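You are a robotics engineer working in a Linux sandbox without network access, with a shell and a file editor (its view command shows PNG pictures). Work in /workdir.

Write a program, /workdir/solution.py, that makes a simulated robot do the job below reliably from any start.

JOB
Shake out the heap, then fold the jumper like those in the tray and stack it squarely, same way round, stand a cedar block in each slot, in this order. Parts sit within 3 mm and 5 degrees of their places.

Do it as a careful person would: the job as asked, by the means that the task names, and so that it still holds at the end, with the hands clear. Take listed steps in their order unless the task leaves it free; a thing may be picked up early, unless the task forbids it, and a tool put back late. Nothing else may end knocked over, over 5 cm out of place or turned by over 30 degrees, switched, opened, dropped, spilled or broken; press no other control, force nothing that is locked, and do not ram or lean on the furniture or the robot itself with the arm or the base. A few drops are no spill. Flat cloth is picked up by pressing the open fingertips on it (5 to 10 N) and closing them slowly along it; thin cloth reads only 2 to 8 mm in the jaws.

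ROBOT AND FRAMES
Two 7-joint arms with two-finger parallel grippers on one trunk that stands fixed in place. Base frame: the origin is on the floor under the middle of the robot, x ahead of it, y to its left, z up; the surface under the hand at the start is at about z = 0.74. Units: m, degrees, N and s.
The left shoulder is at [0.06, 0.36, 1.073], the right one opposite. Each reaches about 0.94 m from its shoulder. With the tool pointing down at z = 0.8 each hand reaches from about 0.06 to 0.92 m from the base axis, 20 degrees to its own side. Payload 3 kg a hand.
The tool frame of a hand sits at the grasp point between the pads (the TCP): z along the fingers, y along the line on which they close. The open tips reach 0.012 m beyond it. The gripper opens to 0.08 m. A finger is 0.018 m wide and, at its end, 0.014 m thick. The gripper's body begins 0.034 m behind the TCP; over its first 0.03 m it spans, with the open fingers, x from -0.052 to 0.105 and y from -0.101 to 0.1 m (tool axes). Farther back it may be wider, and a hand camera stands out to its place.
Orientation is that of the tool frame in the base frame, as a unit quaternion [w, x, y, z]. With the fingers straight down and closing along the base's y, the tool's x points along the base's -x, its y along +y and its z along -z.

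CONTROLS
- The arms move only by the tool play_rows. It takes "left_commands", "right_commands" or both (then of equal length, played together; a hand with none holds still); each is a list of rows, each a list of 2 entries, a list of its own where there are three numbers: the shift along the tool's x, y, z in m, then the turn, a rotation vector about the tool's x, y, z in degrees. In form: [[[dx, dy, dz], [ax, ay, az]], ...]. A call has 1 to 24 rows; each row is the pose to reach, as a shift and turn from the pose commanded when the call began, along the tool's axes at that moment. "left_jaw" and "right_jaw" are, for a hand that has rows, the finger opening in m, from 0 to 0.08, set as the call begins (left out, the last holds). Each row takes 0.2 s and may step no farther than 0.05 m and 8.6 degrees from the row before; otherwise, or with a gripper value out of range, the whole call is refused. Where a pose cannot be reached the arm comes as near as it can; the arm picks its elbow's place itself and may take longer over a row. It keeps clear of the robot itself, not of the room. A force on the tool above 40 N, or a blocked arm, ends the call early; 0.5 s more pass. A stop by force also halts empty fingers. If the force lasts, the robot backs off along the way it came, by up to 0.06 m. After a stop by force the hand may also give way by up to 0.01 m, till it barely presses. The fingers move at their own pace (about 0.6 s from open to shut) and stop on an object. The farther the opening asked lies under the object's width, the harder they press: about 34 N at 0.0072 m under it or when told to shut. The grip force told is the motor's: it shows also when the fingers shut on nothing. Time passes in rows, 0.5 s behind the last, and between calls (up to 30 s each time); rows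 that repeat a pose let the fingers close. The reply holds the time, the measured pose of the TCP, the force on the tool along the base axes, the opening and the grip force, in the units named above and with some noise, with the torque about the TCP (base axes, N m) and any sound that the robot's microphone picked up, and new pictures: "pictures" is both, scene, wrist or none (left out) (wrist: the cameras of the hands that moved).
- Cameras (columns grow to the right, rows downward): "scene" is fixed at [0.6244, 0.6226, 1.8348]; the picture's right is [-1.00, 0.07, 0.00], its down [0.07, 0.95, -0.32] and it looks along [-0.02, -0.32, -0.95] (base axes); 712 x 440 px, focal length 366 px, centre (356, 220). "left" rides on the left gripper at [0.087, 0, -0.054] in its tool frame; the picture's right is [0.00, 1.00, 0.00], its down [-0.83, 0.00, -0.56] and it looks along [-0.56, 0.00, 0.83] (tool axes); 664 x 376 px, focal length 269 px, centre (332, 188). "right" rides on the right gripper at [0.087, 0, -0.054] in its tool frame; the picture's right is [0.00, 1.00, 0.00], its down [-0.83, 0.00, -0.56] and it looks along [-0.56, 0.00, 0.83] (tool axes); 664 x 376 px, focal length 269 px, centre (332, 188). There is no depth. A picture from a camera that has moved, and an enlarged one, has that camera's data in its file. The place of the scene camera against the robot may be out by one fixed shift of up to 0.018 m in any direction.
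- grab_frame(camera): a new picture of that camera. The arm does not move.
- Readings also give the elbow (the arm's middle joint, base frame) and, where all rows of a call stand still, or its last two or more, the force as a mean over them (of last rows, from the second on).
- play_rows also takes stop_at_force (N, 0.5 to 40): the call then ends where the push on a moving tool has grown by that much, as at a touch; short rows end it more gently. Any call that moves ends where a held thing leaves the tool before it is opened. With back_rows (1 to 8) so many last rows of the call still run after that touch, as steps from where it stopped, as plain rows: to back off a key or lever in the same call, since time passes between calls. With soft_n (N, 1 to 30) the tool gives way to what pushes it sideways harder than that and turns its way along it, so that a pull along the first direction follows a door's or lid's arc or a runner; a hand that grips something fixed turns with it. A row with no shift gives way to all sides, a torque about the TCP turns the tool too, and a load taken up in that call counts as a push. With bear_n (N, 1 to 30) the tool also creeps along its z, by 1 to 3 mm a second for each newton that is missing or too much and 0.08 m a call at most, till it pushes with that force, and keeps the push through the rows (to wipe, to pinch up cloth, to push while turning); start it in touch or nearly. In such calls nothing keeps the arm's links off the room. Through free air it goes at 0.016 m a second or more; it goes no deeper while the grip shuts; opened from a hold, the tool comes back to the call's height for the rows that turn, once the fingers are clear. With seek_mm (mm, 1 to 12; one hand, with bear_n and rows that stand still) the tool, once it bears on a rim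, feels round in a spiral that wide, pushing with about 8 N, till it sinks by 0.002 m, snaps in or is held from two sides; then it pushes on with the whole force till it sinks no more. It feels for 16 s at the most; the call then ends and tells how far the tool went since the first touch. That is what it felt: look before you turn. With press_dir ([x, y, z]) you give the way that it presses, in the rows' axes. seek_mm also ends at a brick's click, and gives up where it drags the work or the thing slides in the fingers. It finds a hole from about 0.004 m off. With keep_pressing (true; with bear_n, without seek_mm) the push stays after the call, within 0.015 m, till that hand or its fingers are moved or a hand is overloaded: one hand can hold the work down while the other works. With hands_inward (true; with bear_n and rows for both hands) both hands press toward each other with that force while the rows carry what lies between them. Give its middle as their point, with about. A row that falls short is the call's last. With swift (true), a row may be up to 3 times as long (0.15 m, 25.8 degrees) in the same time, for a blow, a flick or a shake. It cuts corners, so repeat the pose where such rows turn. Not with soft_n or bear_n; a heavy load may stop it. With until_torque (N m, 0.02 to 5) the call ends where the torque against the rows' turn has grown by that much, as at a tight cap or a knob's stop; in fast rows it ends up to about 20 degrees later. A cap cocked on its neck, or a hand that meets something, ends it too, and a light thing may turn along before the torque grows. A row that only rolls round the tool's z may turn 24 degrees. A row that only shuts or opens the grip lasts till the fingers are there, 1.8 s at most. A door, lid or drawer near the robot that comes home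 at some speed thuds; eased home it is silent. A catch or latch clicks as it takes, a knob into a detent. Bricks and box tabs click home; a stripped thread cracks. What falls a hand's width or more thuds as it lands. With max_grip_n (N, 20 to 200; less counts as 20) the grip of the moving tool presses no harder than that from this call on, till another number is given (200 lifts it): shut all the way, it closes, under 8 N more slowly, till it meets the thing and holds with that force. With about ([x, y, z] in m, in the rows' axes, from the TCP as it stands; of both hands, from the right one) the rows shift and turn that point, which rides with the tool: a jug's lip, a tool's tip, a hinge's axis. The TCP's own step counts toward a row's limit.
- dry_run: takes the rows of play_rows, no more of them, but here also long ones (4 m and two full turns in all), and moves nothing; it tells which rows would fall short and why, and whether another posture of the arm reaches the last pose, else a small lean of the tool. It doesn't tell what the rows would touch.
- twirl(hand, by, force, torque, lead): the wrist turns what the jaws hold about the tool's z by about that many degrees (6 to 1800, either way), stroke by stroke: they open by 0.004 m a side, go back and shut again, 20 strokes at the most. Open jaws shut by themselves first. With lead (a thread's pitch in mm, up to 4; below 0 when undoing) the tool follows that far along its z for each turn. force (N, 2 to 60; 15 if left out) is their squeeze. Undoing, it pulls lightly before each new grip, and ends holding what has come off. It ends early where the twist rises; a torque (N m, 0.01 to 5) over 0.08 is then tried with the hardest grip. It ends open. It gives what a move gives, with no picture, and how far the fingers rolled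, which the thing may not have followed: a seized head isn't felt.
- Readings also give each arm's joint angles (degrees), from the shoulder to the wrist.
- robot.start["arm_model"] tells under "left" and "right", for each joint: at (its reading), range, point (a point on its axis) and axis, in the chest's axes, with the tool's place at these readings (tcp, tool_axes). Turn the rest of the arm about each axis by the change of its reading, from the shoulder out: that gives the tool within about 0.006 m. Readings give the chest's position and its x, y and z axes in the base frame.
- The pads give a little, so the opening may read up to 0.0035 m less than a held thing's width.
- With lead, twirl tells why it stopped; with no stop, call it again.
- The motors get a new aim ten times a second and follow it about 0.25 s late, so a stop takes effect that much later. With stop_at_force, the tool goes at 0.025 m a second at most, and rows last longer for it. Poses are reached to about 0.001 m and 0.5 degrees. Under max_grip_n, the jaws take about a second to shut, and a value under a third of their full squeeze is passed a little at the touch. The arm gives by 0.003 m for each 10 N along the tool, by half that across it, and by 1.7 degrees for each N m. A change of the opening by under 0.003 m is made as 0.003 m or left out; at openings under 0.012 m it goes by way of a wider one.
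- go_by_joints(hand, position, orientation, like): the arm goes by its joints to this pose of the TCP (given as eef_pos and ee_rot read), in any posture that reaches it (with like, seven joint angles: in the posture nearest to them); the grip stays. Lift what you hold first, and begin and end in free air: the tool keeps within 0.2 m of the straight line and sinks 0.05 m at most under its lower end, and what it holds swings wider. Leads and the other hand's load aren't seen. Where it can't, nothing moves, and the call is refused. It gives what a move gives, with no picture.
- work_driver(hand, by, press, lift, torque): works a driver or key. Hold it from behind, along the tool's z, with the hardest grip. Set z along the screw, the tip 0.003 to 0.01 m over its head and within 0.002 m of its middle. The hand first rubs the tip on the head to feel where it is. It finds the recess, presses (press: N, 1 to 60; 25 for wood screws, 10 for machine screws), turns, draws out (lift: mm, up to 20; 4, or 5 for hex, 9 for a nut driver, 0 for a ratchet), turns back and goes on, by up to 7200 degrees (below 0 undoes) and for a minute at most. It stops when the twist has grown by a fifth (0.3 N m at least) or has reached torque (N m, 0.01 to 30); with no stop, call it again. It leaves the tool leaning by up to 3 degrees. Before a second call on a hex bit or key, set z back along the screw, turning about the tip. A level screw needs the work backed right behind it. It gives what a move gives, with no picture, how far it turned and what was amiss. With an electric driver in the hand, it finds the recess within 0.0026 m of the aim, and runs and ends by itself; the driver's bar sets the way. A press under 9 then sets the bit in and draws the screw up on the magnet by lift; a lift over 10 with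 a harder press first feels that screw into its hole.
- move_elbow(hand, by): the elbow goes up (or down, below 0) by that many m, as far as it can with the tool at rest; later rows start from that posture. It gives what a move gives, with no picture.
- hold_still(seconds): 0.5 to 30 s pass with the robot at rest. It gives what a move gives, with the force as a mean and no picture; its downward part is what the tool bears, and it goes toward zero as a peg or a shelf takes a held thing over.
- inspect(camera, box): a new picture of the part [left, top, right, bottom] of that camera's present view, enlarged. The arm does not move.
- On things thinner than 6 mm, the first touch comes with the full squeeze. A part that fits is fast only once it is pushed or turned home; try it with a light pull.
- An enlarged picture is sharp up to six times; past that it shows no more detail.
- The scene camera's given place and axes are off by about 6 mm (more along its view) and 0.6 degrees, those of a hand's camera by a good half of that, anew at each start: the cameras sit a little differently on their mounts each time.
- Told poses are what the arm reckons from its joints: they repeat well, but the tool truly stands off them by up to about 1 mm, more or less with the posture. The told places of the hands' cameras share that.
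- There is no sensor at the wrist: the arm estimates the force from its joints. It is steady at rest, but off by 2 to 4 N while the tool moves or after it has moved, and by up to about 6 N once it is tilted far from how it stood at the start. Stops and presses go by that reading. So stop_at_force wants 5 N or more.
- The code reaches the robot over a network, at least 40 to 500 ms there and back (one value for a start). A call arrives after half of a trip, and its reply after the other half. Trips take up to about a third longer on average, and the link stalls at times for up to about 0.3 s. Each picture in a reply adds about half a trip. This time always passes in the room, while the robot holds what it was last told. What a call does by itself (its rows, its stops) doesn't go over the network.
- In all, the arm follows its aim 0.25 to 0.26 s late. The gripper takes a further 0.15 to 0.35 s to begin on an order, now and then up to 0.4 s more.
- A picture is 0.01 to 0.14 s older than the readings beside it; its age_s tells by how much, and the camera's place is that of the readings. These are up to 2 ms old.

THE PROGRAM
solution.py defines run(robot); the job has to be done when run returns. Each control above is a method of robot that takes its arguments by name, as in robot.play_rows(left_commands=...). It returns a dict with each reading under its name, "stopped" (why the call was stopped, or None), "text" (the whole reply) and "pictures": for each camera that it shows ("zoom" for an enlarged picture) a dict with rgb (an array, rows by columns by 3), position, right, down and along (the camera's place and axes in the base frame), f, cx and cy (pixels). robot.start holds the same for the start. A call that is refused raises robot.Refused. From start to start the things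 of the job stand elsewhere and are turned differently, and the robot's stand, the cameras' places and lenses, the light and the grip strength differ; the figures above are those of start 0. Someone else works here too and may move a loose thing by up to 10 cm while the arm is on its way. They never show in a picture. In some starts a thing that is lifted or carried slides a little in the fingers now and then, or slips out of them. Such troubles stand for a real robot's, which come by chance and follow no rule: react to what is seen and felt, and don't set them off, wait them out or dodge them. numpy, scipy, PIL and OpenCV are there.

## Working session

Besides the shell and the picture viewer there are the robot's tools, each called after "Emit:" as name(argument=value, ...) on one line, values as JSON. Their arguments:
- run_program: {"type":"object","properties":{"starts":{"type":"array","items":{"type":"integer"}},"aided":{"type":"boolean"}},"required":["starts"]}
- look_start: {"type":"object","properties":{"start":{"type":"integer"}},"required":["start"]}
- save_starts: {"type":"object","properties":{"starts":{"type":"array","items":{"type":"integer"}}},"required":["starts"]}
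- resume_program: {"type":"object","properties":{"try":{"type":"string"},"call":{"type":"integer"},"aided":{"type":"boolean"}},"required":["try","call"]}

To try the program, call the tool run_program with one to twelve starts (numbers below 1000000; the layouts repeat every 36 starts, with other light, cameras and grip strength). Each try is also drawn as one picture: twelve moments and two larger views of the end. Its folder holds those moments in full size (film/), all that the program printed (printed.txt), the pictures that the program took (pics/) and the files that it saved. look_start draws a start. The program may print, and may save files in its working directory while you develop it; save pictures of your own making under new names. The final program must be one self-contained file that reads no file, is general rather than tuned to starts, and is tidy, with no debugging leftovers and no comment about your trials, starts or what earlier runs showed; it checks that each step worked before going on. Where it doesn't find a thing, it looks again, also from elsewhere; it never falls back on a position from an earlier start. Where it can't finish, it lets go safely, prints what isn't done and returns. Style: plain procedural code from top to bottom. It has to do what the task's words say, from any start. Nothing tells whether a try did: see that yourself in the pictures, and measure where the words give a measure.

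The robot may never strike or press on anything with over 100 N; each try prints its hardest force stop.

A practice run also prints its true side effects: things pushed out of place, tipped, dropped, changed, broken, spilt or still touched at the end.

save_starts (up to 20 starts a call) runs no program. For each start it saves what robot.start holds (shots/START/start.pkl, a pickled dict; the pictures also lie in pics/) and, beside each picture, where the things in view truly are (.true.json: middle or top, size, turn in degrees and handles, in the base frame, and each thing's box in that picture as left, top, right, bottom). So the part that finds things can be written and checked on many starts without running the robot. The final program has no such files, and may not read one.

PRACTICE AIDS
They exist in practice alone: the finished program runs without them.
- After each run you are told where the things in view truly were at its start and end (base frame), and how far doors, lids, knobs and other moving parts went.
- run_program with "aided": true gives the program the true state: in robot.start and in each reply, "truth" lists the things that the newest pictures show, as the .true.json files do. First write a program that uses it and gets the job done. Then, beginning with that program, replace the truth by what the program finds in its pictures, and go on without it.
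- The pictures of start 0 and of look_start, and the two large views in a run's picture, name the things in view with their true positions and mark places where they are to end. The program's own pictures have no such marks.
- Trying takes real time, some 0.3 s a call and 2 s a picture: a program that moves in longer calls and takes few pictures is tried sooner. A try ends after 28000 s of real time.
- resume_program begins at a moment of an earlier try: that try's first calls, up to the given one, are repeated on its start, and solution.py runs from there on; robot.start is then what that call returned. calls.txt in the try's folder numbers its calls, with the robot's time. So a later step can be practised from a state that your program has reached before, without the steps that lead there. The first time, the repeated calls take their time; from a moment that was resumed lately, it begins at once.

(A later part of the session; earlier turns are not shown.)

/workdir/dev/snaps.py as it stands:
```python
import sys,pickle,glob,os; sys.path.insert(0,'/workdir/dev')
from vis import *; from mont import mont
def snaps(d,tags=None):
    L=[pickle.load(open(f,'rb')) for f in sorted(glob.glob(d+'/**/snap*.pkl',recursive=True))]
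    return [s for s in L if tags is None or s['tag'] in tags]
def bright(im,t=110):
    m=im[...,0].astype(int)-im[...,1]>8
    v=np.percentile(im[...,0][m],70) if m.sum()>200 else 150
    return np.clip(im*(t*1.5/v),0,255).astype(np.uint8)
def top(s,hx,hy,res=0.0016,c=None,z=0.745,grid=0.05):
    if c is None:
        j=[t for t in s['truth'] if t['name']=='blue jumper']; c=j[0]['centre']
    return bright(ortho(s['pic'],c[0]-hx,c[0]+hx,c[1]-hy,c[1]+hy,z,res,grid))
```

```bash
cd /workdir && cat src/cloth.py
```

```text
# ---------------------------------------------------------------- handling cloth

def tip_pose(hand, xy, floor, yaw, lean=0.0):
    """The pose with both fingertips on a place, leaned along the hand's heading as far as the arm needs."""
    pose = within_reach(hand, make_pose(xy, floor + 0.012, yaw, heading(yaw) * lean), heading(yaw))
    tilt = np.radians(np.linalg.norm(pose[4:]))
    return shifted(pose, *(-0.012 * np.sin(tilt) * unit(pose[4:])), 0.012 * (np.cos(tilt) - 1) + 0.009 * np.sin(tilt))


def lay_pose(hand, xy, floor, yaw, lean=(0.0, 0.0)):
    """The pose with the fingertips over a place, high enough for the body of a leaning gripper."""
    pose = within_reach(hand, make_pose(xy, floor + 0.012, yaw, lean))
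    return shifted(pose, dz=max(TABLE + 0.012 - body_height(pose), 0.0))


def strain(hand, pose):
    """How badly a pose on the table suits the arm, counted in degrees of lean."""
    return np.linalg.norm(pose[4:]) + 3000 * (overreach(hand, pose) + max(TABLE + 0.005 - body_height(pose), 0.0))


def best_pinch(hands, xy, closing, slack, near=0.0, ends=()):
    """The hand and the pose that pinch best at a place, closing near a line; the first hand is preferred."""
    choices = []
    for hand in hands:
        onward = max([strain(hand, lay_pose(hand, end, TABLE, 0.0)) for end in ends], default=0.0)
        for turn in range(-slack, slack + 1, 15):
            for yaw in jaw_yaws(hand, xy, heading(bearing(closing) + turn)):
                pose = tip_pose(hand, xy, TABLE, yaw)
                cost = strain(hand, pose) + 0.5 * onward + 0.4 * abs(turn) + 0.1 * abs(yaw - near)
                choices.append((cost + 10 * hands.index(hand), hand, pose))
    return min(choices, key=lambda choice: choice[0])[1:]


def park(hand):
    """Takes a hand out of the other's way."""
    if not arrived(hand, within_reach(hand, rest_pose(hand))):
        travel(hand, rest_pose(hand))


def come_over(goals):
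    """Brings the hands over these poses; a hand that has none makes way."""
    if len(goals) == 1:
        park(OTHER[next(iter(goals))])
    middle = np.mean([pose[1] for pose in goals.values()])
    for hand in sorted(goals, key=lambda hand: SIDE[hand] * (pose_of(hand)[1] - middle)):
        travel(hand, shifted(goals[hand], dy=0.05 * SIDE[hand] * (len(goals) - 1), dz=0.16))


def holds_cloth(hand):
    return 0.0009 < reading(hand, "width") < 0.022


def check_hold(hands):
    if not all(holds_cloth(hand) for hand in hands):
        raise Trouble("the cloth has slipped from the fingers")


def let_go(hands, opening=0.03):
    """Opens the fingers and lifts them off the cloth."""
    set_jaws(dict.fromkeys(hands, opening))
    aside = 0.06 * (len(hands) - 1) * (pose_of("left")[1] - pose_of("right")[1] < 0.2)
    move({hand: [shifted(pose_of(hand), dz=0.05), shifted(pose_of(hand), dy=aside * SIDE[hand], dz=0.05 + aside)]
          for hand in hands}, step=0.02)


def pinch(goals, opening, thickness=0.003):
    """Presses the open fingertips on the cloth at these poses and shuts them along it."""
    move({hand: [shifted(pose, dz=0.06), shifted(pose, dz=thickness + 0.005)] for hand, pose in goals.items()},
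         jaw=dict.fromkeys(goals, opening))
    for _ in range(5):
        play({hand: [None] * 4 for hand in goals}, bear_n=7)
        if all(reading(hand, "ft_force")[2] > 4 or pose_of(hand)[2] < goals[hand][2] + 0.002 for hand in goals):
            break
    astride = all(pose_of(hand)[2] < goals[hand][2] + 0.001 for hand in goals)
    for _ in range(4):
        if not set_jaws(dict.fromkeys(goals, 0.0), rows=3, bear_n=2 if astride else 7)["stopped"]:
            break
    log("pinch", {h: (pose_of(h) - goals[h])[:3] for h in goals}, [reading(h, "width") for h in goals])  # dev
    if not all(holds_cloth(hand) for hand in goals):
        let_go(goals, opening)
        raise Missed("no cloth is between the pads")


def lay_over(paths, opening):
    """Lays the pinched cloth over along these ways and lets go of it."""
    try:
        move(paths, step=0.035, hold=1)
        check_hold(paths)
    finally:
        let_go(paths, opening)


def carry(start, closing, end, rise, turn=0.0):
    """Pinches the cloth with one hand and lays it over to another place, turned as far as the wrist allows."""
    hand, grip = best_pinch(HANDS, start, closing, 45, -turn / 2, [end])
    yaw = [yaw for yaw in grip[3] + turn * np.linspace(0, 1, 7) if yaw == grip[3] or wrist_room(hand, end, yaw) > 20][-1]
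    come_over({hand: grip})
    pinch({hand: grip}, 0.03)
    lay_over({hand: arc(grip, lay_pose(hand, end, TABLE + 0.012, yaw), rise)}, 0.025)


def see_jumper(spot, height):
    """The map of the jumper from a new picture of this place."""
    park("right")
    return cloth_map(look("left", spot, height), spot)


# ---------------------------------------------------------------- shaking the jumper out
# Hung by its cuffs the jumper doubles over at the armpits. It is laid down so, and then
# opened by its hem: that leaves it on its face, with the collar toward the robot.

def choose_bench():
    """Sets the place on the bare table where both hands can work on the jumper."""
    x, y = STATE["tray"][:2]
    STATE["middle"] = y + np.interp(y, [-0.71, -0.65, -0.38, -0.28, -0.16, -0.06], [0.6, 0.54, 0.54, 0.44, 0.44, 0.4])
    STATE["bench"] = np.array([max(0.52 - 0.4 * max(STATE["middle"] - 0.18, 0.0), x + 0.03), STATE["middle"]])


def find_jumper(spot):
    """The map of the jumper; it is sought at this place first, then all over the table."""
    places = [spot] + [STATE["home"][:2] + offset for offset in ((0.3, 0.75), (0.1, 0.7), (0.3, 0.35), (0.05, 0.35))]
    for place in places:
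        try:
            cloth = see_jumper(place, 0.5)
        except Trouble:
            continue
        middle = covered(cloth).mean(0)
        return cloth if np.linalg.norm(middle - place) < 0.12 else see_jumper(middle, 0.5)
    raise Trouble("the jumper is not to be seen")


def take_end(spot, side):
    """Pinches the end that sticks out to one side with the left hand; gives the yaw at which its far edge faces right."""
    cloth = find_jumper(spot)
    end, way = cloth_tip(cloth, np.array([0.0, side]))
    bunched = np.linalg.norm(end - covered(cloth).mean(0)) < 0.2
    if bunched:
        cloth = see_jumper((end + covered(cloth).mean(0)) / 2, 0.27)
        end, way = cloth_tip(cloth, np.array([0.0, side]))
    grip = best_pinch(["left"], end, across(way) if bunched else way, 60, 80.0 if bunched else 0.0)[1]
    come_over({"left": grip})
    pinch({"left": grip}, 0.05 if bunched else 0.03, 0.01 if bunched else 0.004)
    log("end", end, bearing(way), grip)  # dev
    return np.clip(wrap(grip[3] - bearing(way) + 90 * side - 30) - 60, -110, 45)


def drape(yaw, again):
    """Lifts the jumper clear by the left hand and trails it over the table; gives its far end, which is a cuff.
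    If the jumper spans its full width, the left hand holds the other."""
    y = max(STATE["middle"], STATE["tray"][1] + 0.44 + 0.06 * again)
    low = pose_of("left")
    high = make_pose((0.5, max(y - 0.22, -0.22)), 1.55, yaw)
    move({"left": [at_height(low, 0.9), at_height(0.75 * low + 0.25 * high, 1.2), high]}, hold=8)
    check_hold(["left"])
    move({"left": [shifted(high, dy=0.04, dz=-0.11), make_pose((0.5, y + 0.07), 1.3, yaw),
                   make_pose((0.5, y + 0.36), 1.08, yaw)]}, step=0.04)
    check_hold(["left"])
    spot = np.array([0.5, y - 0.17])
    end, way = cloth_tip(cloth_map(look("right", spot, 0.35), spot), np.array([0.0, -1.0]))
    log("far end", end - STATE["bench"], bearing(way), thing("blue jumper"))  # dev
    if end[1] > y - 0.08:
        raise Trouble("the left hand holds no cuff")
    return end, way


def take_cuff(end, way, again):
    """Pinches the trailing cuff with the right hand; gives the yaw at which its sleeve hangs untwisted."""
    grip = best_pinch(["right"], end, way, 45, 0.0 if again else 180.0)[1]
    travel("right", shifted(grip, dz=0.16))
    insist(pinch, {"right": grip}, 0.03)
    return 0.0 if again else np.clip(wrap(grip[3] - bearing(way) - 180.0) - 10, 0, 135)


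def put_down():
    """Lays whatever cloth the hands still hold down on the bench, and frees both."""
    holding = [hand for hand in HANDS if holds_cloth(hand) and pose_of(hand)[2] > 0.8]
    aside = 0.25 if len(holding) < 2 else min((pose_of("left")[1] - pose_of("right")[1]) / 2, 0.25)
    paths = {}
    for hand in HANDS:
        pose = pose_of(hand)
        end = np.r_[STATE["bench"] + [0.0, aside * SIDE[hand]], 0.8, pose[3:]]
        if hand in holding:
            paths[hand] = [at_height(pose, max(pose[2], 1.15)), at_height(end, 1.15), end]
        elif attempt(let_go, [hand], 0.05):
            attempt(park, hand)
    if holding:
        attempt(move, paths)
        attempt(let_go, holding, 0.05)


def shake_and_lay(yaws):
    """Shakes the jumper between the hands and draws it onto the table."""
    def by_cuffs(*steps):
        return {hand: [make_pose(STATE["bench"] + [ahead, SIDE[hand] * aside], z, yaws[hand]) for ahead, aside, z in steps]
                for hand in HANDS}

    move(by_cuffs((0.03, 0.28, 1.15), (0.03, 0.335, 1.2)))
    play({hand: [shifted(pose_of(hand), dz=0.05 * k) for k in (1, 1, -1, -1, 1, 1, -1, -1, 0, 0, 0)] for hand in HANDS},
         swift=True)
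    check_hold(HANDS)
    aside = np.clip(STATE["middle"] - STATE["tray"][1] - 0.16, 0.25, 0.32)
    ahead = np.sqrt(0.214 ** 2 - (aside - 0.15) ** 2)
    back = max(-0.26, 0.26 - STATE["bench"][0])
    move(by_cuffs((back, 0.335, 1.13)), hold=3)
    move(by_cuffs((back, 0.335, 1.095), (back + 0.16, 0.335, 0.995), (ahead - 0.02, aside + 0.005, 0.8), (ahead, aside, 0.768)),
         step=0.03)
    check_hold(HANDS)
    let_go(HANDS, 0.04)


def open_by_hem(high):
    """Turns the hem of the doubled jumper over to the far side; gives the place that the jumper should then have."""
    cloth = see_jumper(STATE["bench"] - [0.05, 0.0], 0.5)
    corners = hem_corners(cloth)
    along = corners["left"] - corners["right"]
    hem = np.r_[(corners["left"] + corners["right"]) / 2, bearing(along) - 90]
    fold = far_fold(cloth, hem)
    depth = np.linalg.norm(fold[:2] - hem[:2])
    log("hem", hem, np.linalg.norm(along), fold, depth, thing("blue jumper"))  # dev
    if not (0.2 < np.linalg.norm(along) < 0.31 and 0.17 < depth < 0.24 and abs(hem[2]) < 25 and abs(fold[2] - hem[2]) < 10):
        raise Trouble("the hem does not lie straight")
    twisted = max(near_edge(cloth, fold, v) for v in (-0.17, 0.17)) > -0.05 or high
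    log("twisted", twisted)  # dev
    grips, paths = {}, {}
    for hand in HANDS:
        v = SIDE[hand] * (np.linalg.norm(along) / 2 - 0.014)
        grips[hand] = best_pinch([hand], placed(hem, (0.006, v)), heading(hem[2]), 15, -90 * SIDE[hand])[1]
        end = lay_pose(hand, placed(hem, (2 * depth, v)), TABLE + 0.014, grips[hand][3])
        paths[hand] = arc(grips[hand], end, 0.14)
        if twisted:
            paths[hand] = [lay_pose(hand, placed(hem, (u, v)), TABLE + height, end[3]) for u, height in
                           ((0.03, 0.1), (0.09, 0.2), (0.06, 0.35), (0.14, 0.31), (0.3, 0.16), (0.38, 0.06))] + [end]
    come_over(grips)
    pinch(grips, 0.045)
    lay_over(paths, 0.04)
    return np.r_[placed(hem, (depth - 0.136, 0.0)), (hem[2] + fold[2]) / 2]


def shake_out(spot):
    """Shakes the heap out and lays the jumper flat on its face; gives its place."""
    side = -1.0
    for tries in range(STATE["v"]["tries"]):
        try:
            yaw = insist(take_end, spot, side)
            spot, side = STATE["bench"], -1.0
            cuff = drape(yaw - 10, tries > 0)
            side = 1.0
            shake_and_lay({"left": yaw, "right": take_cuff(*cuff, tries > 0)})
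            guess = insist(open_by_hem, tries > 0 or STATE["v"]["high"])
            place, shoulders, flanks = fit_body(see_jumper(placed(guess, (0.17, 0.0)), 0.5), guess)
            log("flat", place, own(guess, place), place[2] - guess[2], shoulders, flanks, thing("blue jumper"))  # dev
            if shoulders.max() < 0.008 + 0.002 * tries and flanks.max() < 0.012:
                seam = front_seam(look("left", placed(place, (0.04, 0.0)), 0.22), place, TABLE + 0.004, 0.02)
                log("seam", seam)  # dev
                if seam[0] < 0.012:
                    return place
                side = -1.0
        except Trouble as trouble:
            log("trouble", trouble)  # dev
            put_down()
    raise Trouble("the jumper does not come to lie flat")


# ---------------------------------------------------------------- folding

CREASE = 0.087                          # of the side folds, from the jumper's middle line
APART = 0.064                           # of the two hands on folded cloth, from its middle line


def fold_flap(place, side, u, edge):
    """Folds the cloth's edge at this point in over the side crease."""
    start, end = placed(place, [(u, side * (edge - 0.005)), (u, side * min(2 * CREASE - edge + 0.003, 0.058))])
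    carry(start, end - start, end, 0.035)


def fold_side(place, side):
    """Folds one side in: the shoulder, the hem's corner, then the sleeve across and down the back."""
    outward = side * across(heading(place[2]))
    insist(fold_flap, place, side, 0.1, 0.151)
    cloth = see_jumper(placed(place, (0.19, side * 0.08)), 0.42)
    cuff, way = cloth_tip(cloth, outward)
    u = max(np.arange(0.28, 0.335, 0.01), key=lambda u: edge_at(cloth, place, side, u) + 0.15 * u)
    log("side", own(place, cuff), bearing(way), u, edge_at(cloth, place, side, u), thing("blue jumper"))  # dev
    if CREASE + 0.012 < edge_at(cloth, place, side, u) < 0.16:
        attempt(insist, fold_flap, place, side, u, edge_at(cloth, place, side, u))
    for _ in range(3):
        u, v = STATE["v"]["cuff"]
        attempt(carry, cuff, way, placed(place, (u, -side * v)), 0.12, side * 80.0)
        cloth = see_jumper(placed(place, (0.18, side * 0.03)), 0.42)
        if (side * own(place, covered(cloth))[:, 1]).max() < 0.14:
            return cloth
        cuff, way = cloth_tip(cloth, outward)
    raise Trouble("a sleeve does not stay folded in")


def tuck_in(cloth, place):
    """Folds in what still sticks out at the ends of the strip; gives its map."""
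    for _ in range(3):
        edge, side, u = max((edge_at(cloth, place, side, u), side, u) for side in (1.0, -1.0)
                            for u in (0.04, 0.05, 0.06, 0.07, 0.27, 0.29, 0.31, 0.33))
        log("tuck", edge, side, u, np.round(1000 * widths(cloth, place, LENGTH)), thing("blue jumper"))  # dev
        if edge < CREASE + 0.016:
            break
        attempt(fold_flap, place, side, u, edge)
        cloth = see_jumper(placed(place, (0.17, 0.0)), 0.46)
    return cloth


def edge_grips(cloth, place, inset, dip=0.0):
    """Poses of both hands, side by side on the near edge of the folded cloth, with the jaws closing across it."""
    grips = {}
    for hand in HANDS:
        xy = placed(place, (near_edge(cloth, place, SIDE[hand] * APART) + inset, SIDE[hand] * APART))
        options = [tip_pose(hand, xy, TABLE, place[2] - (90 - turn) * SIDE[hand], 15.0) for turn in (0, 15, 30, 45)]
        grips[hand] = options[np.argmin([strain(hand, pose) + 4 * k for k, pose in enumerate(options)])]
        grips[hand][4:] += dip * heading(place[2])
    return grips


def carried(hand, grip, start, goal, shift, floor, back=0.0):
    """A grip on folded cloth, moved from one place to another and along it, with the fingertips at a height."""
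    lean = heading(goal[2] - 90 * SIDE[hand]) * 15.0 - heading(goal[2]) * back
    return lay_pose(hand, placed(goal, own(start, grip) + [shift, 0.0]), floor, grip[3] + goal[2] - start[2], lean)


def take_shoulders(place):
    """Pinches both corners at the collar end of the strip; gives the grips, the strip's place and its length."""
    cloth = see_jumper(placed(place, (0.17, 0.0)), 0.46)
    strip, length = middle_line(cloth, place[2])
    log("strip", own(place, strip), strip[2] - place[2], length, np.round(1000 * widths(cloth, strip, length)))  # dev
    if not 0.32 < length < 0.39 or widths(cloth, strip, length).max() > 0.215:
        raise Trouble("the sides are not folded in neatly")
    grips = edge_grips(cloth, strip, *STATE["v"]["pinch"])
    come_over(grips)
    pinch(grips, 0.045, 0.008)
    return grips, strip, length


def fold_in_half(grips, strip, length):
    """Lays the collar end of the strip over onto its hem."""
    ends = {hand: carried(hand, grip, strip, strip, length - 0.012 - 2 * own(strip, grip)[0], TABLE + 0.018)
            for hand, grip in grips.items()}
    lay_over({hand: arc(grips[hand], ends[hand], 0.12) for hand in HANDS}, 0.04)
    return np.r_[placed(strip, (0.75 * length, 0.0)), strip[2]]


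def fold_jumper(place):
    """Folds the flat jumper as those in the tray are folded; gives its place."""
    fold_side(place, 1.0)
    tuck_in(fold_side(place, -1.0), place)
    return fold_in_half(*insist(take_shoulders, place))


# ---------------------------------------------------------------- stacking

def find_pile():
    park("left")
    pile = check_tray()[1]
    if pile is None:
        raise Trouble("the pile is not to be seen")
    STATE["pile"] = pile
    log("pile", pile, thing("folded jumper"))  # dev


def lift_by_fold(place):
    """Takes the folded jumper by the corners of its fold and lets it hang; gives the grips, its place and its size."""
    cloth = see_jumper(place, 0.33)
    pack, size = box_around(covered(cloth), place[2])
    log("pack", pack, size, cloth[1].sum() * CELL ** 2 / size.prod(), thing("blue jumper"))  # dev
    grips = edge_grips(cloth, pack, 0.012)
    come_over(grips)
    pinch(grips, 0.045, 0.016)
    move({hand: [carried(hand, grip, pack, pack, shift, TABLE + height) for shift, height in
                 ((0.035, 0.08), (0.11, 0.15), (0.14, 0.27))] for hand, grip in grips.items()}, step=0.03)
    check_hold(HANDS)
    return grips, pack, size


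def lay_on_pile(grips, pack, size):
    """Touches the hanging jumper's open end down on the far side of the pile and draws it flat."""
    pile = STATE["pile"]
    back = np.interp(pile[0], [0.36, 0.43], [10.0, 0.0])
    steps = ((0.176, 0.22, 0.0), (0.176, 0.153, 0.0), (0.126, 0.133, 0.0), (0.056, 0.073, 0.6), (-0.007, 0.01, 1.0))
    paths = {hand: [carried(hand, grip, pack, pile, shift, PILE_TOP + height, share * back) for shift, height, share in steps]
             for hand, grip in grips.items()}
    move({hand: path[0] for hand, path in paths.items()}, step=0.03, hold=4)
    check_hold(HANDS)
    move({hand: path[1:] for hand, path in paths.items()}, step=0.02, hold=1)
    check_hold(HANDS)
    let_go(HANDS, 0.045)


def overhang():
    """How far the stack's outline reaches beyond each edge of the pile: far, left, near, right."""
    park("left")
    pile = STATE["pile"]
    picture = look("right", pile, 0.42)
    points = own(pile, blue_patches(picture, pile, (0.25, 0.25), PILE_TOP + 0.008)[0][0])
    return np.percentile(points @ [[1, 0, -1, 0], [0, 1, 0, -1]], 99.9, axis=0) - PILE_HALF


def stack_jumper(place):
    if STATE["tray"][1] < -0.48:
        park("left")
        slide_tray(np.r_[STATE["tray"][0], -0.41, STATE["tray"][2]])
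    find_pile()
    lay_on_pile(*insist(lift_by_fold, place))
    log("overhang", overhang(), thing("blue jumper"), thing("folded jumper"))  # dev
```

```bash
cd /workdir && cat dev/exp10.py dev/exp_common.py
```

```text
def var(way,high,pinch,cuff): return dict(way=way,high=high,pinch=pinch,cuff=cuff,tries=3)
VAR={0:var('S',0,(0.008,4),(0.27,0.06)),34:var('A',0,(0.014,4),(0.27,0.06)),21:var('S',0,(0.008,7),(0.25,0.06)),28:var('A',1,(0.014,7),(0.25,0.045)),
     13:var('B',0,(0.008,4),(0.29,0.045)),2:var('S',1,(0.014,4),(0.29,0.06)),17:var('B',0,(0.008,7),(0.27,0.06)),1:var('A',0,(0.008,7),(0.23,0.06)),
     15:var('S',0,(0.014,7),(0.23,0.06)),22:var('B',1,(0.014,4),(0.29,0.045)),9:var('A',0,(0.008,4),(0.29,0.045)),30:var('S',0,(0.014,7),(0.27,0.06))}
def single(place):
    cloth=see_jumper(place,0.33); pack,size=box_around(covered(cloth),place[2]); pile=STATE['pile']
    log("pack", pack, size, cloth[1].sum() * CELL ** 2 / size.prod(), thing("blue jumper"))
    xy=placed(pack,(near_edge(cloth,pack,0.0)+0.016,0.0)); u=own(pack,xy)[0]
    hand,grip=best_pinch(['right','left'],xy,heading(pack[2]),0,0.0,[pile[:2]])
    come_over({hand:grip}); pinch({hand:grip},0.055,0.022)
    def at(goal,shift,floor): return lay_pose(hand,placed(goal,(u+shift,0.0)),floor,grip[3]+goal[2]-pack[2])
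    move({hand:[at(pack,s,TABLE+h) for s,h in((0.035,0.08),(0.11,0.15),(0.14,0.27))]},step=0.03); check_hold([hand])
    path=[at(pile,s,PILE_TOP+h) for s,h in((0.176,0.22),(0.176,0.153),(0.126,0.133),(0.056,0.073),(-0.005,0.01))]
    move({hand:path[0]},step=0.03,hold=4); call('grab_frame',camera='scene')
    move({hand:path[1:]},step=0.02,hold=1); check_hold([hand]); let_go([hand],0.05)
def on_pile(grips,strip,length):
    pile=STATE['pile']
    def at(hand,goal,x,h,floor,back=0.0):
        u=own(strip,grips[hand])[0]; return carried(hand,grips[hand],strip,goal,x-u,floor+h-u,back)
    move({k:[at(k,strip,x,h,TABLE) for x,h in((0.06,0.13),(0.13,0.25),(0.18,0.35),(0.18,0.46))] for k in HANDS},step=0.03); check_hold(HANDS)
    move({k:at(k,pile,0.095,length+0.04,PILE_TOP) for k in HANDS},step=0.03,hold=4); call('grab_frame',camera='scene')
    move({k:[at(k,pile,x,length+h,PILE_TOP) for x,h in((0.092,-0.008),(0.04,-0.035),(-0.04,-0.11),(-0.1,-0.185))] for k in HANDS},step=0.02)
    lay_over({k:[at(k,pile,x,h,PILE_TOP,b) for x,h,b in((-0.04,0.17,5),(0.02,0.125,15))]+
               [carried(k,grips[k],strip,pile,0.088-2*own(strip,grips[k])[0],PILE_TOP+0.018,25.0)] for k in HANDS},0.04)
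def run(robot):
    STATE.update(robot=robot,reply=robot.start,yaw={'left':0.0,'right':0.0},mount={h:np.zeros(6) for h in HANDS}); t0=time.time()
    V=STATE['v']=VAR[which(robot)]
    try:
        find_tray(); STATE['home']=STATE['tray'].copy(); choose_bench(); log('bench',STATE['bench'],V)
        place=shake_out(STATE['home'][:2]+[0.3,0.74])
        if V['way']=='A': stack_jumper(fold_jumper(place))
        elif V['way']=='S':
            place=fold_jumper(place); find_pile(); insist(single,place); log('overhang',overhang(),thing('blue jumper'))
        else:
            fold_side(place,1.0); tuck_in(fold_side(place,-1.0),place); find_pile(); on_pile(*insist(take_shoulders,place)); log('overhang',overhang(),thing('blue jumper'))
        snap(look('right',STATE['pile'][:2]+[0.0,0],0.32),'end')
        park('right')
    except Exception:
        import traceback; print(traceback.format_exc()[-300:])
    print('t',STATE['reply']['t'],'real',int(time.time()-t0))
import time, json, pickle
STARTS=__STARTS__
def fmt(x):
    if isinstance(x,np.ndarray): return str(np.round(x,4).tolist())
    if isinstance(x,(float,np.floating)): return '%.4f'%x
    if isinstance(x,dict): return '{'+', '.join('%s: %s'%(k,fmt(v)) for k,v in x.items())+'}'
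    if isinstance(x,(list,tuple)): return '['+', '.join(fmt(v) for v in x)+']'
    return str(x)
def log(*a):
    with open('log.txt','a') as f: f.write('%6.1f %s\n'%(STATE['reply']['t'],' '.join(fmt(x) for x in a)))
def which(robot):
    p=np.array(robot.start['left_eef_pos']+robot.start['right_eef_pos'])
    return min(STARTS,key=lambda s:np.abs(np.array(STARTS[s])-p).sum())
def thing(name,r=None): return [t for t in (r or STATE['reply']).get('truth',[]) if t['name']==name]
def trace(paths,options):
    r=STATE['reply']; STATE['calls']=STATE.get('calls',0)+1
    short=[l for l in r['text'].split('\n') if 'out of reach' in l or 'sound' in l]
    import sys; f=sys._getframe(2); names=[]
    while f and len(names)<3: names.append(f.f_code.co_name); f=f.f_back
    with open('trace.txt','a') as o:
        o.write('%3d %6.1f %s n%d %s'%(STATE['calls'],r['t'],'<'.join(names),len(next(iter(paths.values()))),{k:v for k,v in options.items() if 'commands' not in k}))
        for h in paths: o.write(' | %s %s F%s w%.4f q%s'%(h[0],np.round(pose_of(h),3).tolist()[:3]+np.round(pose_of(h)[3:]).astype(int).tolist(),r[h+'_ft_force'],r[h+'_width'],np.round(r[h+'_joint angles']).astype(int).tolist()))
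        o.write(' %s %s\n'%('STOP '+r['stopped'][:110] if r['stopped'] else '','SHORT %s'%short if short else ''))
def rep(tag):
    r=STATE['reply']; log(tag,r['stopped'],*[f"{h[0]}:{r[h+'_eef_pos']} F{r[h+'_ft_force']} w{r[h+'_width']}" for h in HANDS])
def snap(pic,tag=None,**more):
    import sys
    f=sys._getframe(1)
    while tag is None:
        if f.f_code.co_name not in ('look','<listcomp>','<dictcomp>'): tag=f.f_code.co_name
        f=f.f_back
    k=STATE['snap']=STATE.get('snap',0)+1
    pickle.dump(dict(more,tag=tag,pic=pic,truth=STATE['reply'].get('truth'),t=STATE['reply']['t'],tray=STATE.get('tray'),poses={h:pose_of(h) for h in HANDS}),open('snap%03d_%s.pkl'%(k,tag),'wb'))
```

```bash
cd /workdir && cat src/clothvision.py src/survey.py src/tray.py; cat dev/sheet.py
```

```text
# ---------------------------------------------------------------- seeing the jumper
# The jumper's own x runs from its collar to its hem. A map is a grid of points and a mask.

LENGTH = 0.353
SHOULDER_LINE = np.linspace((0.008, 0.06), (0.04, 0.135), 12)
FLANK_LINE = np.linspace((0.185, 0.147), (0.25, 0.143), 12)


def cloth_map(picture, centre, half=(0.3, 0.5)):
    """The largest blue patch on the table, outside the tray."""
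    points = grid(centre, half, TABLE + 0.004, CELL)
    blue = (sample(picture, is_blue(picture), points) > 0.5) & (points[..., 0] < STATE["home"][0] + 0.58)
    blue &= (abs(own(STATE["tray"], points)) > TRAY_HALF + 0.01).any(-1)
    labels = ndimage.label(ndimage.binary_closing(ndimage.binary_opening(blue), iterations=2))[0]
    sizes = np.bincount(labels.ravel(), minlength=2)[1:]
    if sizes.max() * CELL ** 2 < 0.006:
        raise Trouble("the jumper is not to be seen")
    return points[..., :2], labels == np.argmax(sizes) + 1


def covered(cloth):
    return cloth[0][cloth[1]]


def cloth_tip(cloth, way):
    """The narrow end that sticks out most this way: a point just inside it, and where it points."""
    points, mask = cloth
    inside = ndimage.distance_transform_edt(mask) * CELL
    radius = min(0.03, 0.8 * inside.max())
    reached = ndimage.distance_transform_edt(inside < radius) * CELL <= radius
    depth = np.zeros(mask.shape)
    for k in range(200):
        depth += CELL * (mask & ~reached)
        shape = cv2.getStructuringElement((cv2.MORPH_CROSS, cv2.MORPH_RECT)[k % 2], (3, 3))
        reached = (cv2.dilate(reached.astype(np.uint8), shape) > 0) & mask
    labels, count = ndimage.label(depth > 0, np.ones((3, 3)))
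    ends = []
    for k in range(1, count + 1):
        part, deep = points[labels == k], depth[labels == k]
        end = part[deep > deep.max() - 0.022].mean(0)
        ends.append((end @ way + 3 * min(deep.max(), 0.03), end))
    if not ends:
        raise Trouble("no end of the jumper sticks out")
    end = max(ends, key=lambda scored: scored[0])[1]
    return end, unit(end - points[mask & (np.linalg.norm(points - end, axis=-1) < 0.07)].mean(0))


def hem_corners(cloth):
    """The corners of the edge that lies nearest to the robot, for each hand."""
    points = covered(cloth)
    points = points[abs(points[:, 1] - points[:, 1].mean()) < 0.17]
    points = points[points[:, 0] < points[:, 0].min() + 0.07]
    return {hand: points[np.argmax(SIDE[hand] * points[:, 1] - points[:, 0])] for hand in HANDS}


def far_fold(cloth, place):
    """The place of the doubled jumper's fold, which is its far edge between the sleeves."""
    points = own(place, covered(cloth))
    vs = np.linspace(-0.08, 0.08, 17)
    us = [np.max(points[abs(points[:, 1] - v) < 0.003, 0], initial=0.0) for v in vs]
    slope, distance = np.polyfit(vs, us, 1)
    return np.r_[placed(place, (distance, 0.0)), place[2] - np.degrees(np.arctan(slope))]


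def fit_lines(cloth, place, line, turns):
    """The place at which a line and its mirror image lie on the cloth's edge, and how far each stays off it."""
    points, mask = cloth
    distance = (ndimage.distance_transform_edt(~mask) - ndimage.distance_transform_edt(mask)) * CELL
    shifts = grid((0.0, 0.0), (0.035, 0.035), 0.0, 0.001).reshape(-1, 3)[:, :2]
    fits = []
    for turn in turns:
        lines = placed((0.0, 0.0, turn), np.array([line, line * [1, -1]]))
        cells = (placed(place, lines + shifts[:, None, None]) - points[0, 0]) / CELL
        errors = abs(ndimage.map_coordinates(distance, np.moveaxis(cells, -1, 0), order=1, mode="nearest"))
        costs = (errors ** 2).mean((1, 2)) + shifts ** 2 @ [0.002, 0.002] + (0.0001 * turn) ** 2
        fits.append((costs.min(), placed(place, shifts[np.argmin(costs)]), errors[np.argmin(costs)].mean(-1)))
    return min(fits, key=lambda fit: fit[0])[1:]


def fit_body(cloth, guess):
    """The place of the flat jumper near a guess, and how far its shoulders and its flanks are off the cloth's edge."""
    collar, shoulders = fit_lines(cloth, guess, SHOULDER_LINE, range(-8, 9, 2))
    waist, flanks = fit_lines(cloth, guess, FLANK_LINE, [0])
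    way = placed(np.r_[waist, guess[2]], (FLANK_LINE[:, 0].mean(), 0.0)) - collar
    return np.r_[collar, bearing(way)], shoulders, flanks


def front_seam(picture, collar, z, reach):
    """How clearly the deep seam of the collar's front shows near a place, and how far from that place."""
    grey = np.log(picture["rgb"].astype(np.float32).sum(-1) + 10.0)
    shades = sample(picture, grey, placed(collar, grid((0.03, 0.0), (0.08, 0.1), z, 0.0005)))
    shades = ndimage.gaussian_filter(shades, 1.0)
    shifts = grid((0.0, 0.0), (reach, reach), 0.0, 0.001).reshape(-1, 3)[:, :2]
    found = []
    for radius in np.arange(0.034, 0.066, 0.004):
        rays = heading(np.linspace(-2.2, 2.2, 45) / radius).T[:, None]
        bows = rays * (radius + np.array([[-0.0025], [0.0], [0.0025]])) + [0.055 - radius, 0.0]
        rows, columns = np.moveaxis(np.rint((bows + shifts[:, None, None] + [0.05, 0.1]) / 0.0005).astype(int), -1, 0)
        inner, seam, outer = np.moveaxis(shades[rows, columns], -1, 0)
        dips = np.percentile(np.minimum(inner, outer) - seam, 35, axis=1)
        found.append((dips.max(), shifts[np.argmax(dips)]))
    return max(found, key=lambda bow: bow[0])


def edge_at(cloth, place, side, u):
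    """How far the cloth reaches to one side of a place's middle line, at this distance along it."""
    points = own(place, covered(cloth))
    return np.max(side * points[abs(points[:, 0] - u) < 0.008, 1], initial=0.0)


def near_edge(cloth, place, v):
    """Where along a place the cloth begins, at this distance from its middle line."""
    points = own(place, covered(cloth))
    return np.min(points[abs(points[:, 1] - v) < 0.008, 0], initial=points[:, 0].max())


def middle_line(cloth, turn):
    """The place of the near end of the folded cloth's middle line, and the cloth's length."""
    place = np.r_[covered(cloth).mean(0), turn]
    points = own(place, covered(cloth))
    low, high = np.percentile(points[:, 0], [0.2, 99.8])
    near, far = (points[abs(points[:, 0] - low - share * (high - low)) < 0.04].mean(0) for share in (0.25, 0.78))
    way = unit(far - near)
    return np.r_[placed(place, near + way * (low - near[0])), turn + bearing(way)], high - low


def widths(cloth, place, length):
    """The widths of the folded cloth along its middle line."""
    return np.array([edge_at(cloth, place, 1.0, u) + edge_at(cloth, place, -1.0, u)
                     for u in np.arange(0.045, length - 0.02, 0.015)])
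def blue_patches(picture, centre, half, z):
    """The blue patches at this height, the largest first: their points and the share of table around."""
    points = grid(centre, half, z, CELL)
    labels, count = ndimage.label(ndimage.binary_opening(sample(picture, is_blue(picture), points) > 0.5))
    green = sample(picture, is_green(picture), points)
    sizes = np.bincount(labels.ravel())[1:] * CELL ** 2
    patches = []
    for k in np.argsort(-sizes)[:(sizes > 0.003).sum()]:
        gap = ndimage.distance_transform_edt(labels != k + 1) * CELL
        patches.append((points[labels == k + 1][:, :2], green[(gap > 0.008) & (gap < 0.018)].mean()))
    return patches


def box_around(points, turn=0.0):
    """The place and the size of the smallest rectangle round the points, turned near the given turn."""
    angle = cv2.minAreaRect((1000 * points).astype(np.float32))[2]
    place = np.array([0.0, 0.0, turn + wrap(angle - turn, 90.0)])
    low, high = np.percentile(own(place, points), [0.2, 99.8], axis=0)
    return np.r_[placed(place, (low + high) / 2), place[2]], high - low + CELL


def pile_in(picture, centre, half):
    """The place of a blue square that lies on wood, or None."""
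    for points, green in blue_patches(picture, centre, half, PILE_TOP - 0.008):
        place, size = box_around(points)
        if green < 0.4 and (abs(size - 0.2) < 0.05).all() and len(points) * CELL ** 2 > 0.7 * size.prod():
            return place
    return None


def find_tray():
    """Finds the tray by its pile, and by the tray's edges how the right camera sits on its mount."""
    for spot in ((0.45, -0.36), (0.45, -0.05), (0.45, -0.65), (0.55, 0.2)):
        pile = pile_in(look("right", spot, 0.55), spot, (0.3, 0.5))
        if pile is None:
            continue
        pictures = [look("right", pile[:2] + [0.02, 0.0], 0.45)]
        pile = pile_in(pictures[0], pile, (0.25, 0.25))
        if pile is None:
            continue
        tray, _, support = fit_tray(pictures, np.r_[placed(pile, (0.025, 0.0)), pile[2]])
        if support > 60:
            pictures += [look("right", placed(tray, (0.135, 0.0)), 0.22, yaw) for yaw in (-70.0, 90.0)]
            STATE["tray"], STATE["mount"]["right"], _ = fit_tray(pictures, tray, calibrate=True)
            bar = placed(tray, [[x, y, TRAY_TOP] for x in (0.112, 0.154) for y in np.linspace(-0.1, 0.1, 20)])
            STATE["wood"] = np.median([sample(picture, redness(picture), bar) for picture in pictures])
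            log("tray", tray, support, STATE["tray"], STATE["mount"]["right"], _)  # dev
            return
    raise Trouble("the tray is not to be seen")


def check_tray():
    """Looks at the tray again; gives the picture and the place of the pile in it."""
    for height in (0.42, 0.55):
        picture = look("right", STATE["tray"][:2], height)
        pile = pile_in(picture, STATE["tray"], (0.3, 0.3))
        guesses = [STATE["tray"]] + ([] if pile is None else [np.r_[placed(pile, (0.025, 0.0)), pile[2]]])
        tray, _, support = max((fit_tray([picture], guess) for guess in guesses), key=lambda fit: fit[2])
        log("check tray", tray, support, pile)  # dev
        if support > 60:
            STATE["tray"] = tray
            return picture, pile
    raise Trouble("the tray is no longer to be seen")


def slide_tray(goal):
    """Slides the tray sideways to a place, with the open fingers against its wall."""
    for _ in range(4):
        tray = STATE["tray"]
        shift = goal[:2] - tray[:2]
        if abs(own(tray, goal[:2])[1]) < 0.012 and abs(wrap(goal[2] - tray[2])) < 6:
            return
        side = -np.sign(own(tray, goal[:2])[1])
        start, end = (make_pose(placed(place, (0.0, side * (TRAY_HALF[1] + gap))), TABLE + 0.022, place[2] + 90 * side,
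                                heading(place[2] - 90 * side) * 25) for place, gap in ((tray, 0.03), (goal, 0.012)))
        end[0] = start[0] + np.clip(end[0] - start[0], -0.2 * abs(shift[1]), 0.2 * abs(shift[1]))
        travel("right", at_height(start, 0.95))
        move({"right": at_height(start, TABLE + 0.06)}, jaw={"right": 0.08})
        if not move({"right": start}, stop_at_force=10)["stopped"]:
            move({"right": end}, step=0.012, hold=1)
            STATE["tray"] = np.r_[end[:2] - placed([0, 0, goal[2]], (0.0, side * (TRAY_HALF[1] + 0.012))), goal[2]]
        back = shifted(pose_of("right"), dy=0.02 * side)
        move({"right": [back, at_height(back, 0.95)]})
        check_tray()
    raise Trouble("the tray does not slide to its place")
# ---------------------------------------------------------------- the tray
# A place is [x, y, turn]. The tray's own x runs toward its slots.

TRAY_TOP = TABLE + 0.03
TRAY_HALF = np.array([0.16, 0.125])
SLOTS = np.array([[0.1357, 0.0535 * (k - 1.5)] for k in range(4)])
PILE_HALF = 0.092
PILE_TOP = TABLE + 0.059


def placed(place, points):
    """Points of a thing's own frame, in the room; a height stays as it is."""
    way = heading(place[2])
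    points = np.array(points, float)
    points[..., :2] = place[:2] + points[..., :2] @ np.array([way, across(way)])
    return points


def own(place, points):
    """Points of the room, in a thing's own frame."""
    way = heading(place[2])
    return (np.asarray(points)[..., :2] - place[:2]) @ np.array([way, across(way)]).T


def rectangle_edge(centre, half, z, spacing):
    """Points along a level rectangle, short of its corners, and the outward normal at each."""
    points, normals = [], []
    for normal in np.array([[1, 0], [0, 1], [-1, 0], [0, -1]]):
        reach = abs(across(normal)) @ half - 0.004
        for along in np.linspace(-reach, reach, int(2 * reach / spacing) + 2):
            points.append(np.r_[centre + normal * half + across(normal) * along, z])
            normals.append(np.r_[normal, 0.0])
    return np.array(points), np.array(normals)


def tray_edges():
    """The edges of the tray's bright top face, with normals that point off it."""
    holes = [rectangle_edge(slot, np.array([0.0116, 0.0176]), TRAY_TOP - 0.002, 0.005) for slot in SLOTS]
    holes.append(rectangle_edge((-0.025, 0.0), np.array([0.127, 0.1168]), TRAY_TOP, 0.012))
    parts = [rectangle_edge((0.0, 0.0), TRAY_HALF, TRAY_TOP, 0.008)] + [(p, -n) for p, n in holes]
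    return np.concatenate([p for p, n in parts]), np.concatenate([n for p, n in parts])


def paleness(rgb):
    return cv2.GaussianBlur(np.log(rgb[..., 0].astype(np.float32) + 12.0), (0, 0), 0.6)


def find_edges(picture, image, points, normals, span):
    """Where the image falls most steeply along each normal: the pixel, its normal, the fall."""
    offsets = np.linspace(-span, span, 41)
    lines = points[:, None] + normals[:, None] * offsets[:, None]
    fall = ndimage.gaussian_filter1d(-np.gradient(sample(picture, image, lines), axis=1), 1.0, axis=1)
    peak = np.argmax(fall, axis=1)
    weight = np.maximum(fall - 0.6 * fall.max(1, keepdims=True), 0) * (abs(np.arange(41) - peak[:, None]) < 6)
    found = points + normals * (weight @ offsets / (weight.sum(1) + 1e-9))[:, None]
    pixels = project(picture, found)
    tangents = project(picture, found + 0.001 * np.cross(normals, [0.0, 0.0, 1.0])) - pixels
    clear = in_view(picture, lines).all(1) & (abs(peak - 20) < 18)
    return pixels, unit(across(tangents.T).T), clear * fall.max(1) * 20 / span


def fit_tray(pictures, place, calibrate=False):
    """The tray's place, the camera's shift on its mount if asked, and how many edge points fit."""
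    points, normals = tray_edges()
    images = [paleness(picture["rgb"]) for picture in pictures]
    scale = np.array([0.004] * 3 + [0.007] * 3) * (1.0 if calibrate else 1e-4)
    values = np.r_[place, np.zeros(6)]

    def misfit(values):
        errors = []
        for picture, (pixels, ways, fall) in zip(pictures, edges):
            model = project(corrected(picture, values[3:] * scale), placed(values, points))
            errors.append(((model - pixels) * ways).sum(1)[fall > 80.0])
        return np.concatenate(errors + [0.5 * values[3:], 1e-3 * (values[:3] - place)])

    for span, tolerance in ((0.012, 3.0), (0.008, 1.5), (0.005, 0.7), (0.004, 0.4)):
        edges = [find_edges(corrected(picture, values[3:] * scale), image, placed(values, points),
                            placed([0, 0, values[2]], normals), span) for picture, image in zip(pictures, images)]
        values = least_squares(misfit, values, loss="cauchy", f_scale=tolerance,
                               x_scale=[0.003] * 2 + [1.0] * 7, max_nfev=12).x
    return values[:3], values[3:] * scale, int((abs(misfit(values)[:-9]) < 1.0).sum())
# sheet.py run starts tags [hx hy res cols]: top views, one start per row
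import sys; sys.path.insert(0,'/workdir/dev')
from snaps import *
import re
run=sys.argv[1]; starts=sys.argv[2].split(','); tags=sys.argv[3].split(',')
hx,hy,res=map(float,sys.argv[4:7]) if len(sys.argv)>4 else (0.25,0.25,0.0026)
cols=int(sys.argv[7]) if len(sys.argv)>7 else 10; flow=len(sys.argv)>8
ims=[];lab=[]
for st in starts:
    n=0
    for f in sorted(glob.glob(f'/workdir/runs/{run}_start{st}/snap*.pkl')):
        s=pickle.load(open(f,'rb'))
        if s['tag'] not in tags and tags!=['all']: continue
        j=[t for t in (s['truth'] or []) if t['name']=='blue jumper']
        c=j[0]['centre'] if j else s.get('spot',s['tray'])
        z=0.745 if c[2]<0.78 or not j else 0.81
        try: ims.append(top(s,hx,hy,res,c=c,z=z,grid=0))
        except Exception as e: ims.append(np.zeros((10,10,3),np.uint8))
        lab.append(f"{st} {s['tag'][:9]} {s['t']:.0f}"); n+=1
    while n%cols and not flow: ims.append(np.zeros((10,10,3),np.uint8)); lab.append(''); n+=1
mont(ims,cols,'/workdir/view/a.png',1,lab)
```

```bash
cd /workdir && python3 dev/sheet.py 014 0,34,21,28,13,2,17,1,15,22,9,30 end 0.18 0.18 0.0011 4 flow; ls runs/014_start30 runs/014_start30/film; cat runs/014_start30/log.txt | cut -c1-260
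```

```text
runs/014_start30:
calls.txt
film
film.png
log.txt
pics
printed.txt
snap001_find_tray.pkl
snap002_find_tray.pkl
snap003_find_tray.pkl
snap004_find_tray.pkl
snap005_see_jumper.pkl
snap006_see_jumper.pkl
snap007_drape.pkl
snap008_see_jumper.pkl
snap009_see_jumper.pkl
snap010_shake_out.pkl
snap011_see_jumper.pkl
snap012_see_jumper.pkl
snap013_see_jumper.pkl
snap014_see_jumper.pkl
snap015_see_jumper.pkl
snap016_check_tray.pkl
snap017_see_jumper.pkl
snap018_overhang.pkl
snap019_run.pkl
snap020_end.pkl
solution.py
trace.txt

runs/014_start30/film:
00_0s.png
01_19s.png
02_35s.png
03_67s.png
04_86s.png
05_106s.png
06_130s.png
07_155s.png
08_183s.png
09_229s.png
10_277s.png
11_292s.png
  13.6 tray [0.4295, -0.5622, -0.2856] 289 [0.4334, -0.5631, 0.9178] [-0.0001, 0.0054, 0.0021, 0.0031, 0.0014, -0.021] 504
  13.6 bench [0.52, -0.0231] {way: S, high: 0, pinch: [0.0140, 7], cuff: [0.2700, 0.0600], tries: 3}
  31.9 pinch {left: [-0.0004, -0.0009, 0.001]} [0.0032]
  31.9 end [0.7725, 0.1043] -110.7115 [0.7725, 0.1043, 0.752, 69.2885, 0.0, 0.0]
  47.6 far end [-0.0243, -0.1314] -86.9000 [{name: blue jumper, centre: [0.5060, 0.1630, 0.8180], corners: [[0.4720, -0.1570, 0.7430], [0.5170, -0.1580, 0.7540], [0.5210, 0.3500, 1.0600], [0.4860, 0.3400, 1.0730]], top_z: 1.0940, own_corners: [[0.4860, 0.3400,
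  57.8 pinch {right: [0.0011, 0.0019, 0.0052]} [0.0035]
  80.7 hem [0.381, -0.0181, -0.4735] 0.2420 [0.5834, -0.0197, -3.1677] 0.2024 [{name: blue jumper, centre: [0.5530, -0.0260, 0.7470], corners: [[0.3760, -0.1410, 0.7500], [0.6550, -0.3570, 0.7480], [0.7060, 0.3060, 0.7470], [0.3790, 0.1090, 0.7420]], top_z: 0.
  80.7 twisted True
  92.7 pinch {left: [0.0004, 0.0001, 0.0024], right: [0.0005, 0.0009, 0.0026]} [0.0035, 0.0026]
 115.7 flat [0.4811, -0.0287, 0.2067] [0.034, -0.009] 2.0273 [0.0043, 0.0057] [0.0027, 0.0038] [{name: blue jumper, centre: [0.6050, -0.0270, 0.7480], corners: [[0.4800, -0.2130, 0.7460], [0.8230, -0.1350, 0.7460], [0.8210, 0.0990, 0.7520], [0.5130, 0.1850, 0.
 118.0 seam [-0.0022, [0.011, 0.001]]
 126.0 pinch {left: [0.0, -0.0011, 0.0053]} [0.0045]
 133.4 side [0.0589, 0.1508] 94.7121 0.3300 0.0935 [{name: blue jumper, centre: [0.6090, -0.0500, 0.7490], corners: [[0.5150, 0.1270, 0.7480], [0.4800, -0.2130, 0.7460], [0.8230, -0.1350, 0.7460], [0.8300, 0.0680, 0.7520]], top_z: 0.7890, own_corners: [[0.5510
 146.6 pinch {left: [0.0001, -0.0002, 0.0036]} [0.0045]
 162.6 pinch {left: [0.0002, -0.0012, 0.0042]} [0.0038]
 170.0 side [0.0673, -0.1348] -88.6694 0.3300 0.1125 [{name: blue jumper, centre: [0.6370, -0.0470, 0.7500], corners: [[0.4970, 0.0300, 0.7480], [0.5360, -0.1780, 0.7490], [0.8090, -0.1370, 0.7490], [0.8300, 0.0660, 0.7520]], top_z: 0.7760, own_corners: [[0.74
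 181.4 pinch {right: [0.0022, 0.0001, 0.0012]} [0.0019]
 201.7 pinch {left: [0.0004, 0.0002, 0.0078]} [0.0038]
 210.5 tuck 0.0984 -1.0000 0.2900 [154.0, 154.0, 156.0, 162.0, 166.0, 168.0, 172.0, 172.0, 178.0, 178.0, 182.0, 188.0, 188.0, 190.0, 190.0, 190.0, 192.0, 190.0, 182.0, 172.0] [{name: blue jumper, centre: [0.6630, -0.0290, 0.7510], corners: [[0.4860, -0.0990, 0
 211.8 strip [-0.0081, -0.0031] -0.1371 0.3583 [154.0, 154.0, 154.0, 158.0, 164.0, 166.0, 170.0, 172.0, 176.0, 178.0, 180.0, 184.0, 188.0, 190.0, 192.0, 192.0, 192.0, 190.0, 188.0, 178.0]
 229.4 pinch {left: [0.0011, -0.0033, 0.0034], right: [0.0023, 0.0043, 0.0028]} [0.007, 0.0038]
 248.0 check tray [0.4333, -0.5631, 0.8763] 303 [0.4078, -0.5615, 1.023]
 248.0 pile [0.4078, -0.5615, 1.023] [{name: folded jumper, centre: [0.4060, -0.5580, 0.7860], size: [0.1840, 0.1830, 0.0260], yaw: -89.0000, tilt: 0, foot_top_z: [0.7740, 0.7990]}, {name: folded jumper, centre: [0.4030, -0.5590, 0.7610], size: [0.1840, 0.1830
 253.5 pack [0.7417, -0.0385, 0.0] [0.1659, 0.212] 0.9139 [{name: blue jumper, centre: [0.7220, -0.0320, 0.7560], corners: [[0.6570, 0.0600, 0.7580], [0.6650, -0.1280, 0.7480], [0.7840, -0.1310, 0.7560], [0.8180, 0.0630, 0.7480]], top_z: 0.7950, own_corners: [
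 267.5 pinch {right: [0.0017, -0.0003, 0.013]} [0.0102]
 288.3 overhang [-0.0021, 0.0013, -0.0019, -0.0001] [{name: blue jumper, centre: [0.3890, -0.5570, 0.8170], corners: [[0.3310, -0.4670, 0.8090], [0.3360, -0.6370, 0.8110], [0.4730, -0.6260, 0.8010], [0.4880, -0.5030, 0.8060]], top_z: 0.8480, own_corners: [[0.4
```

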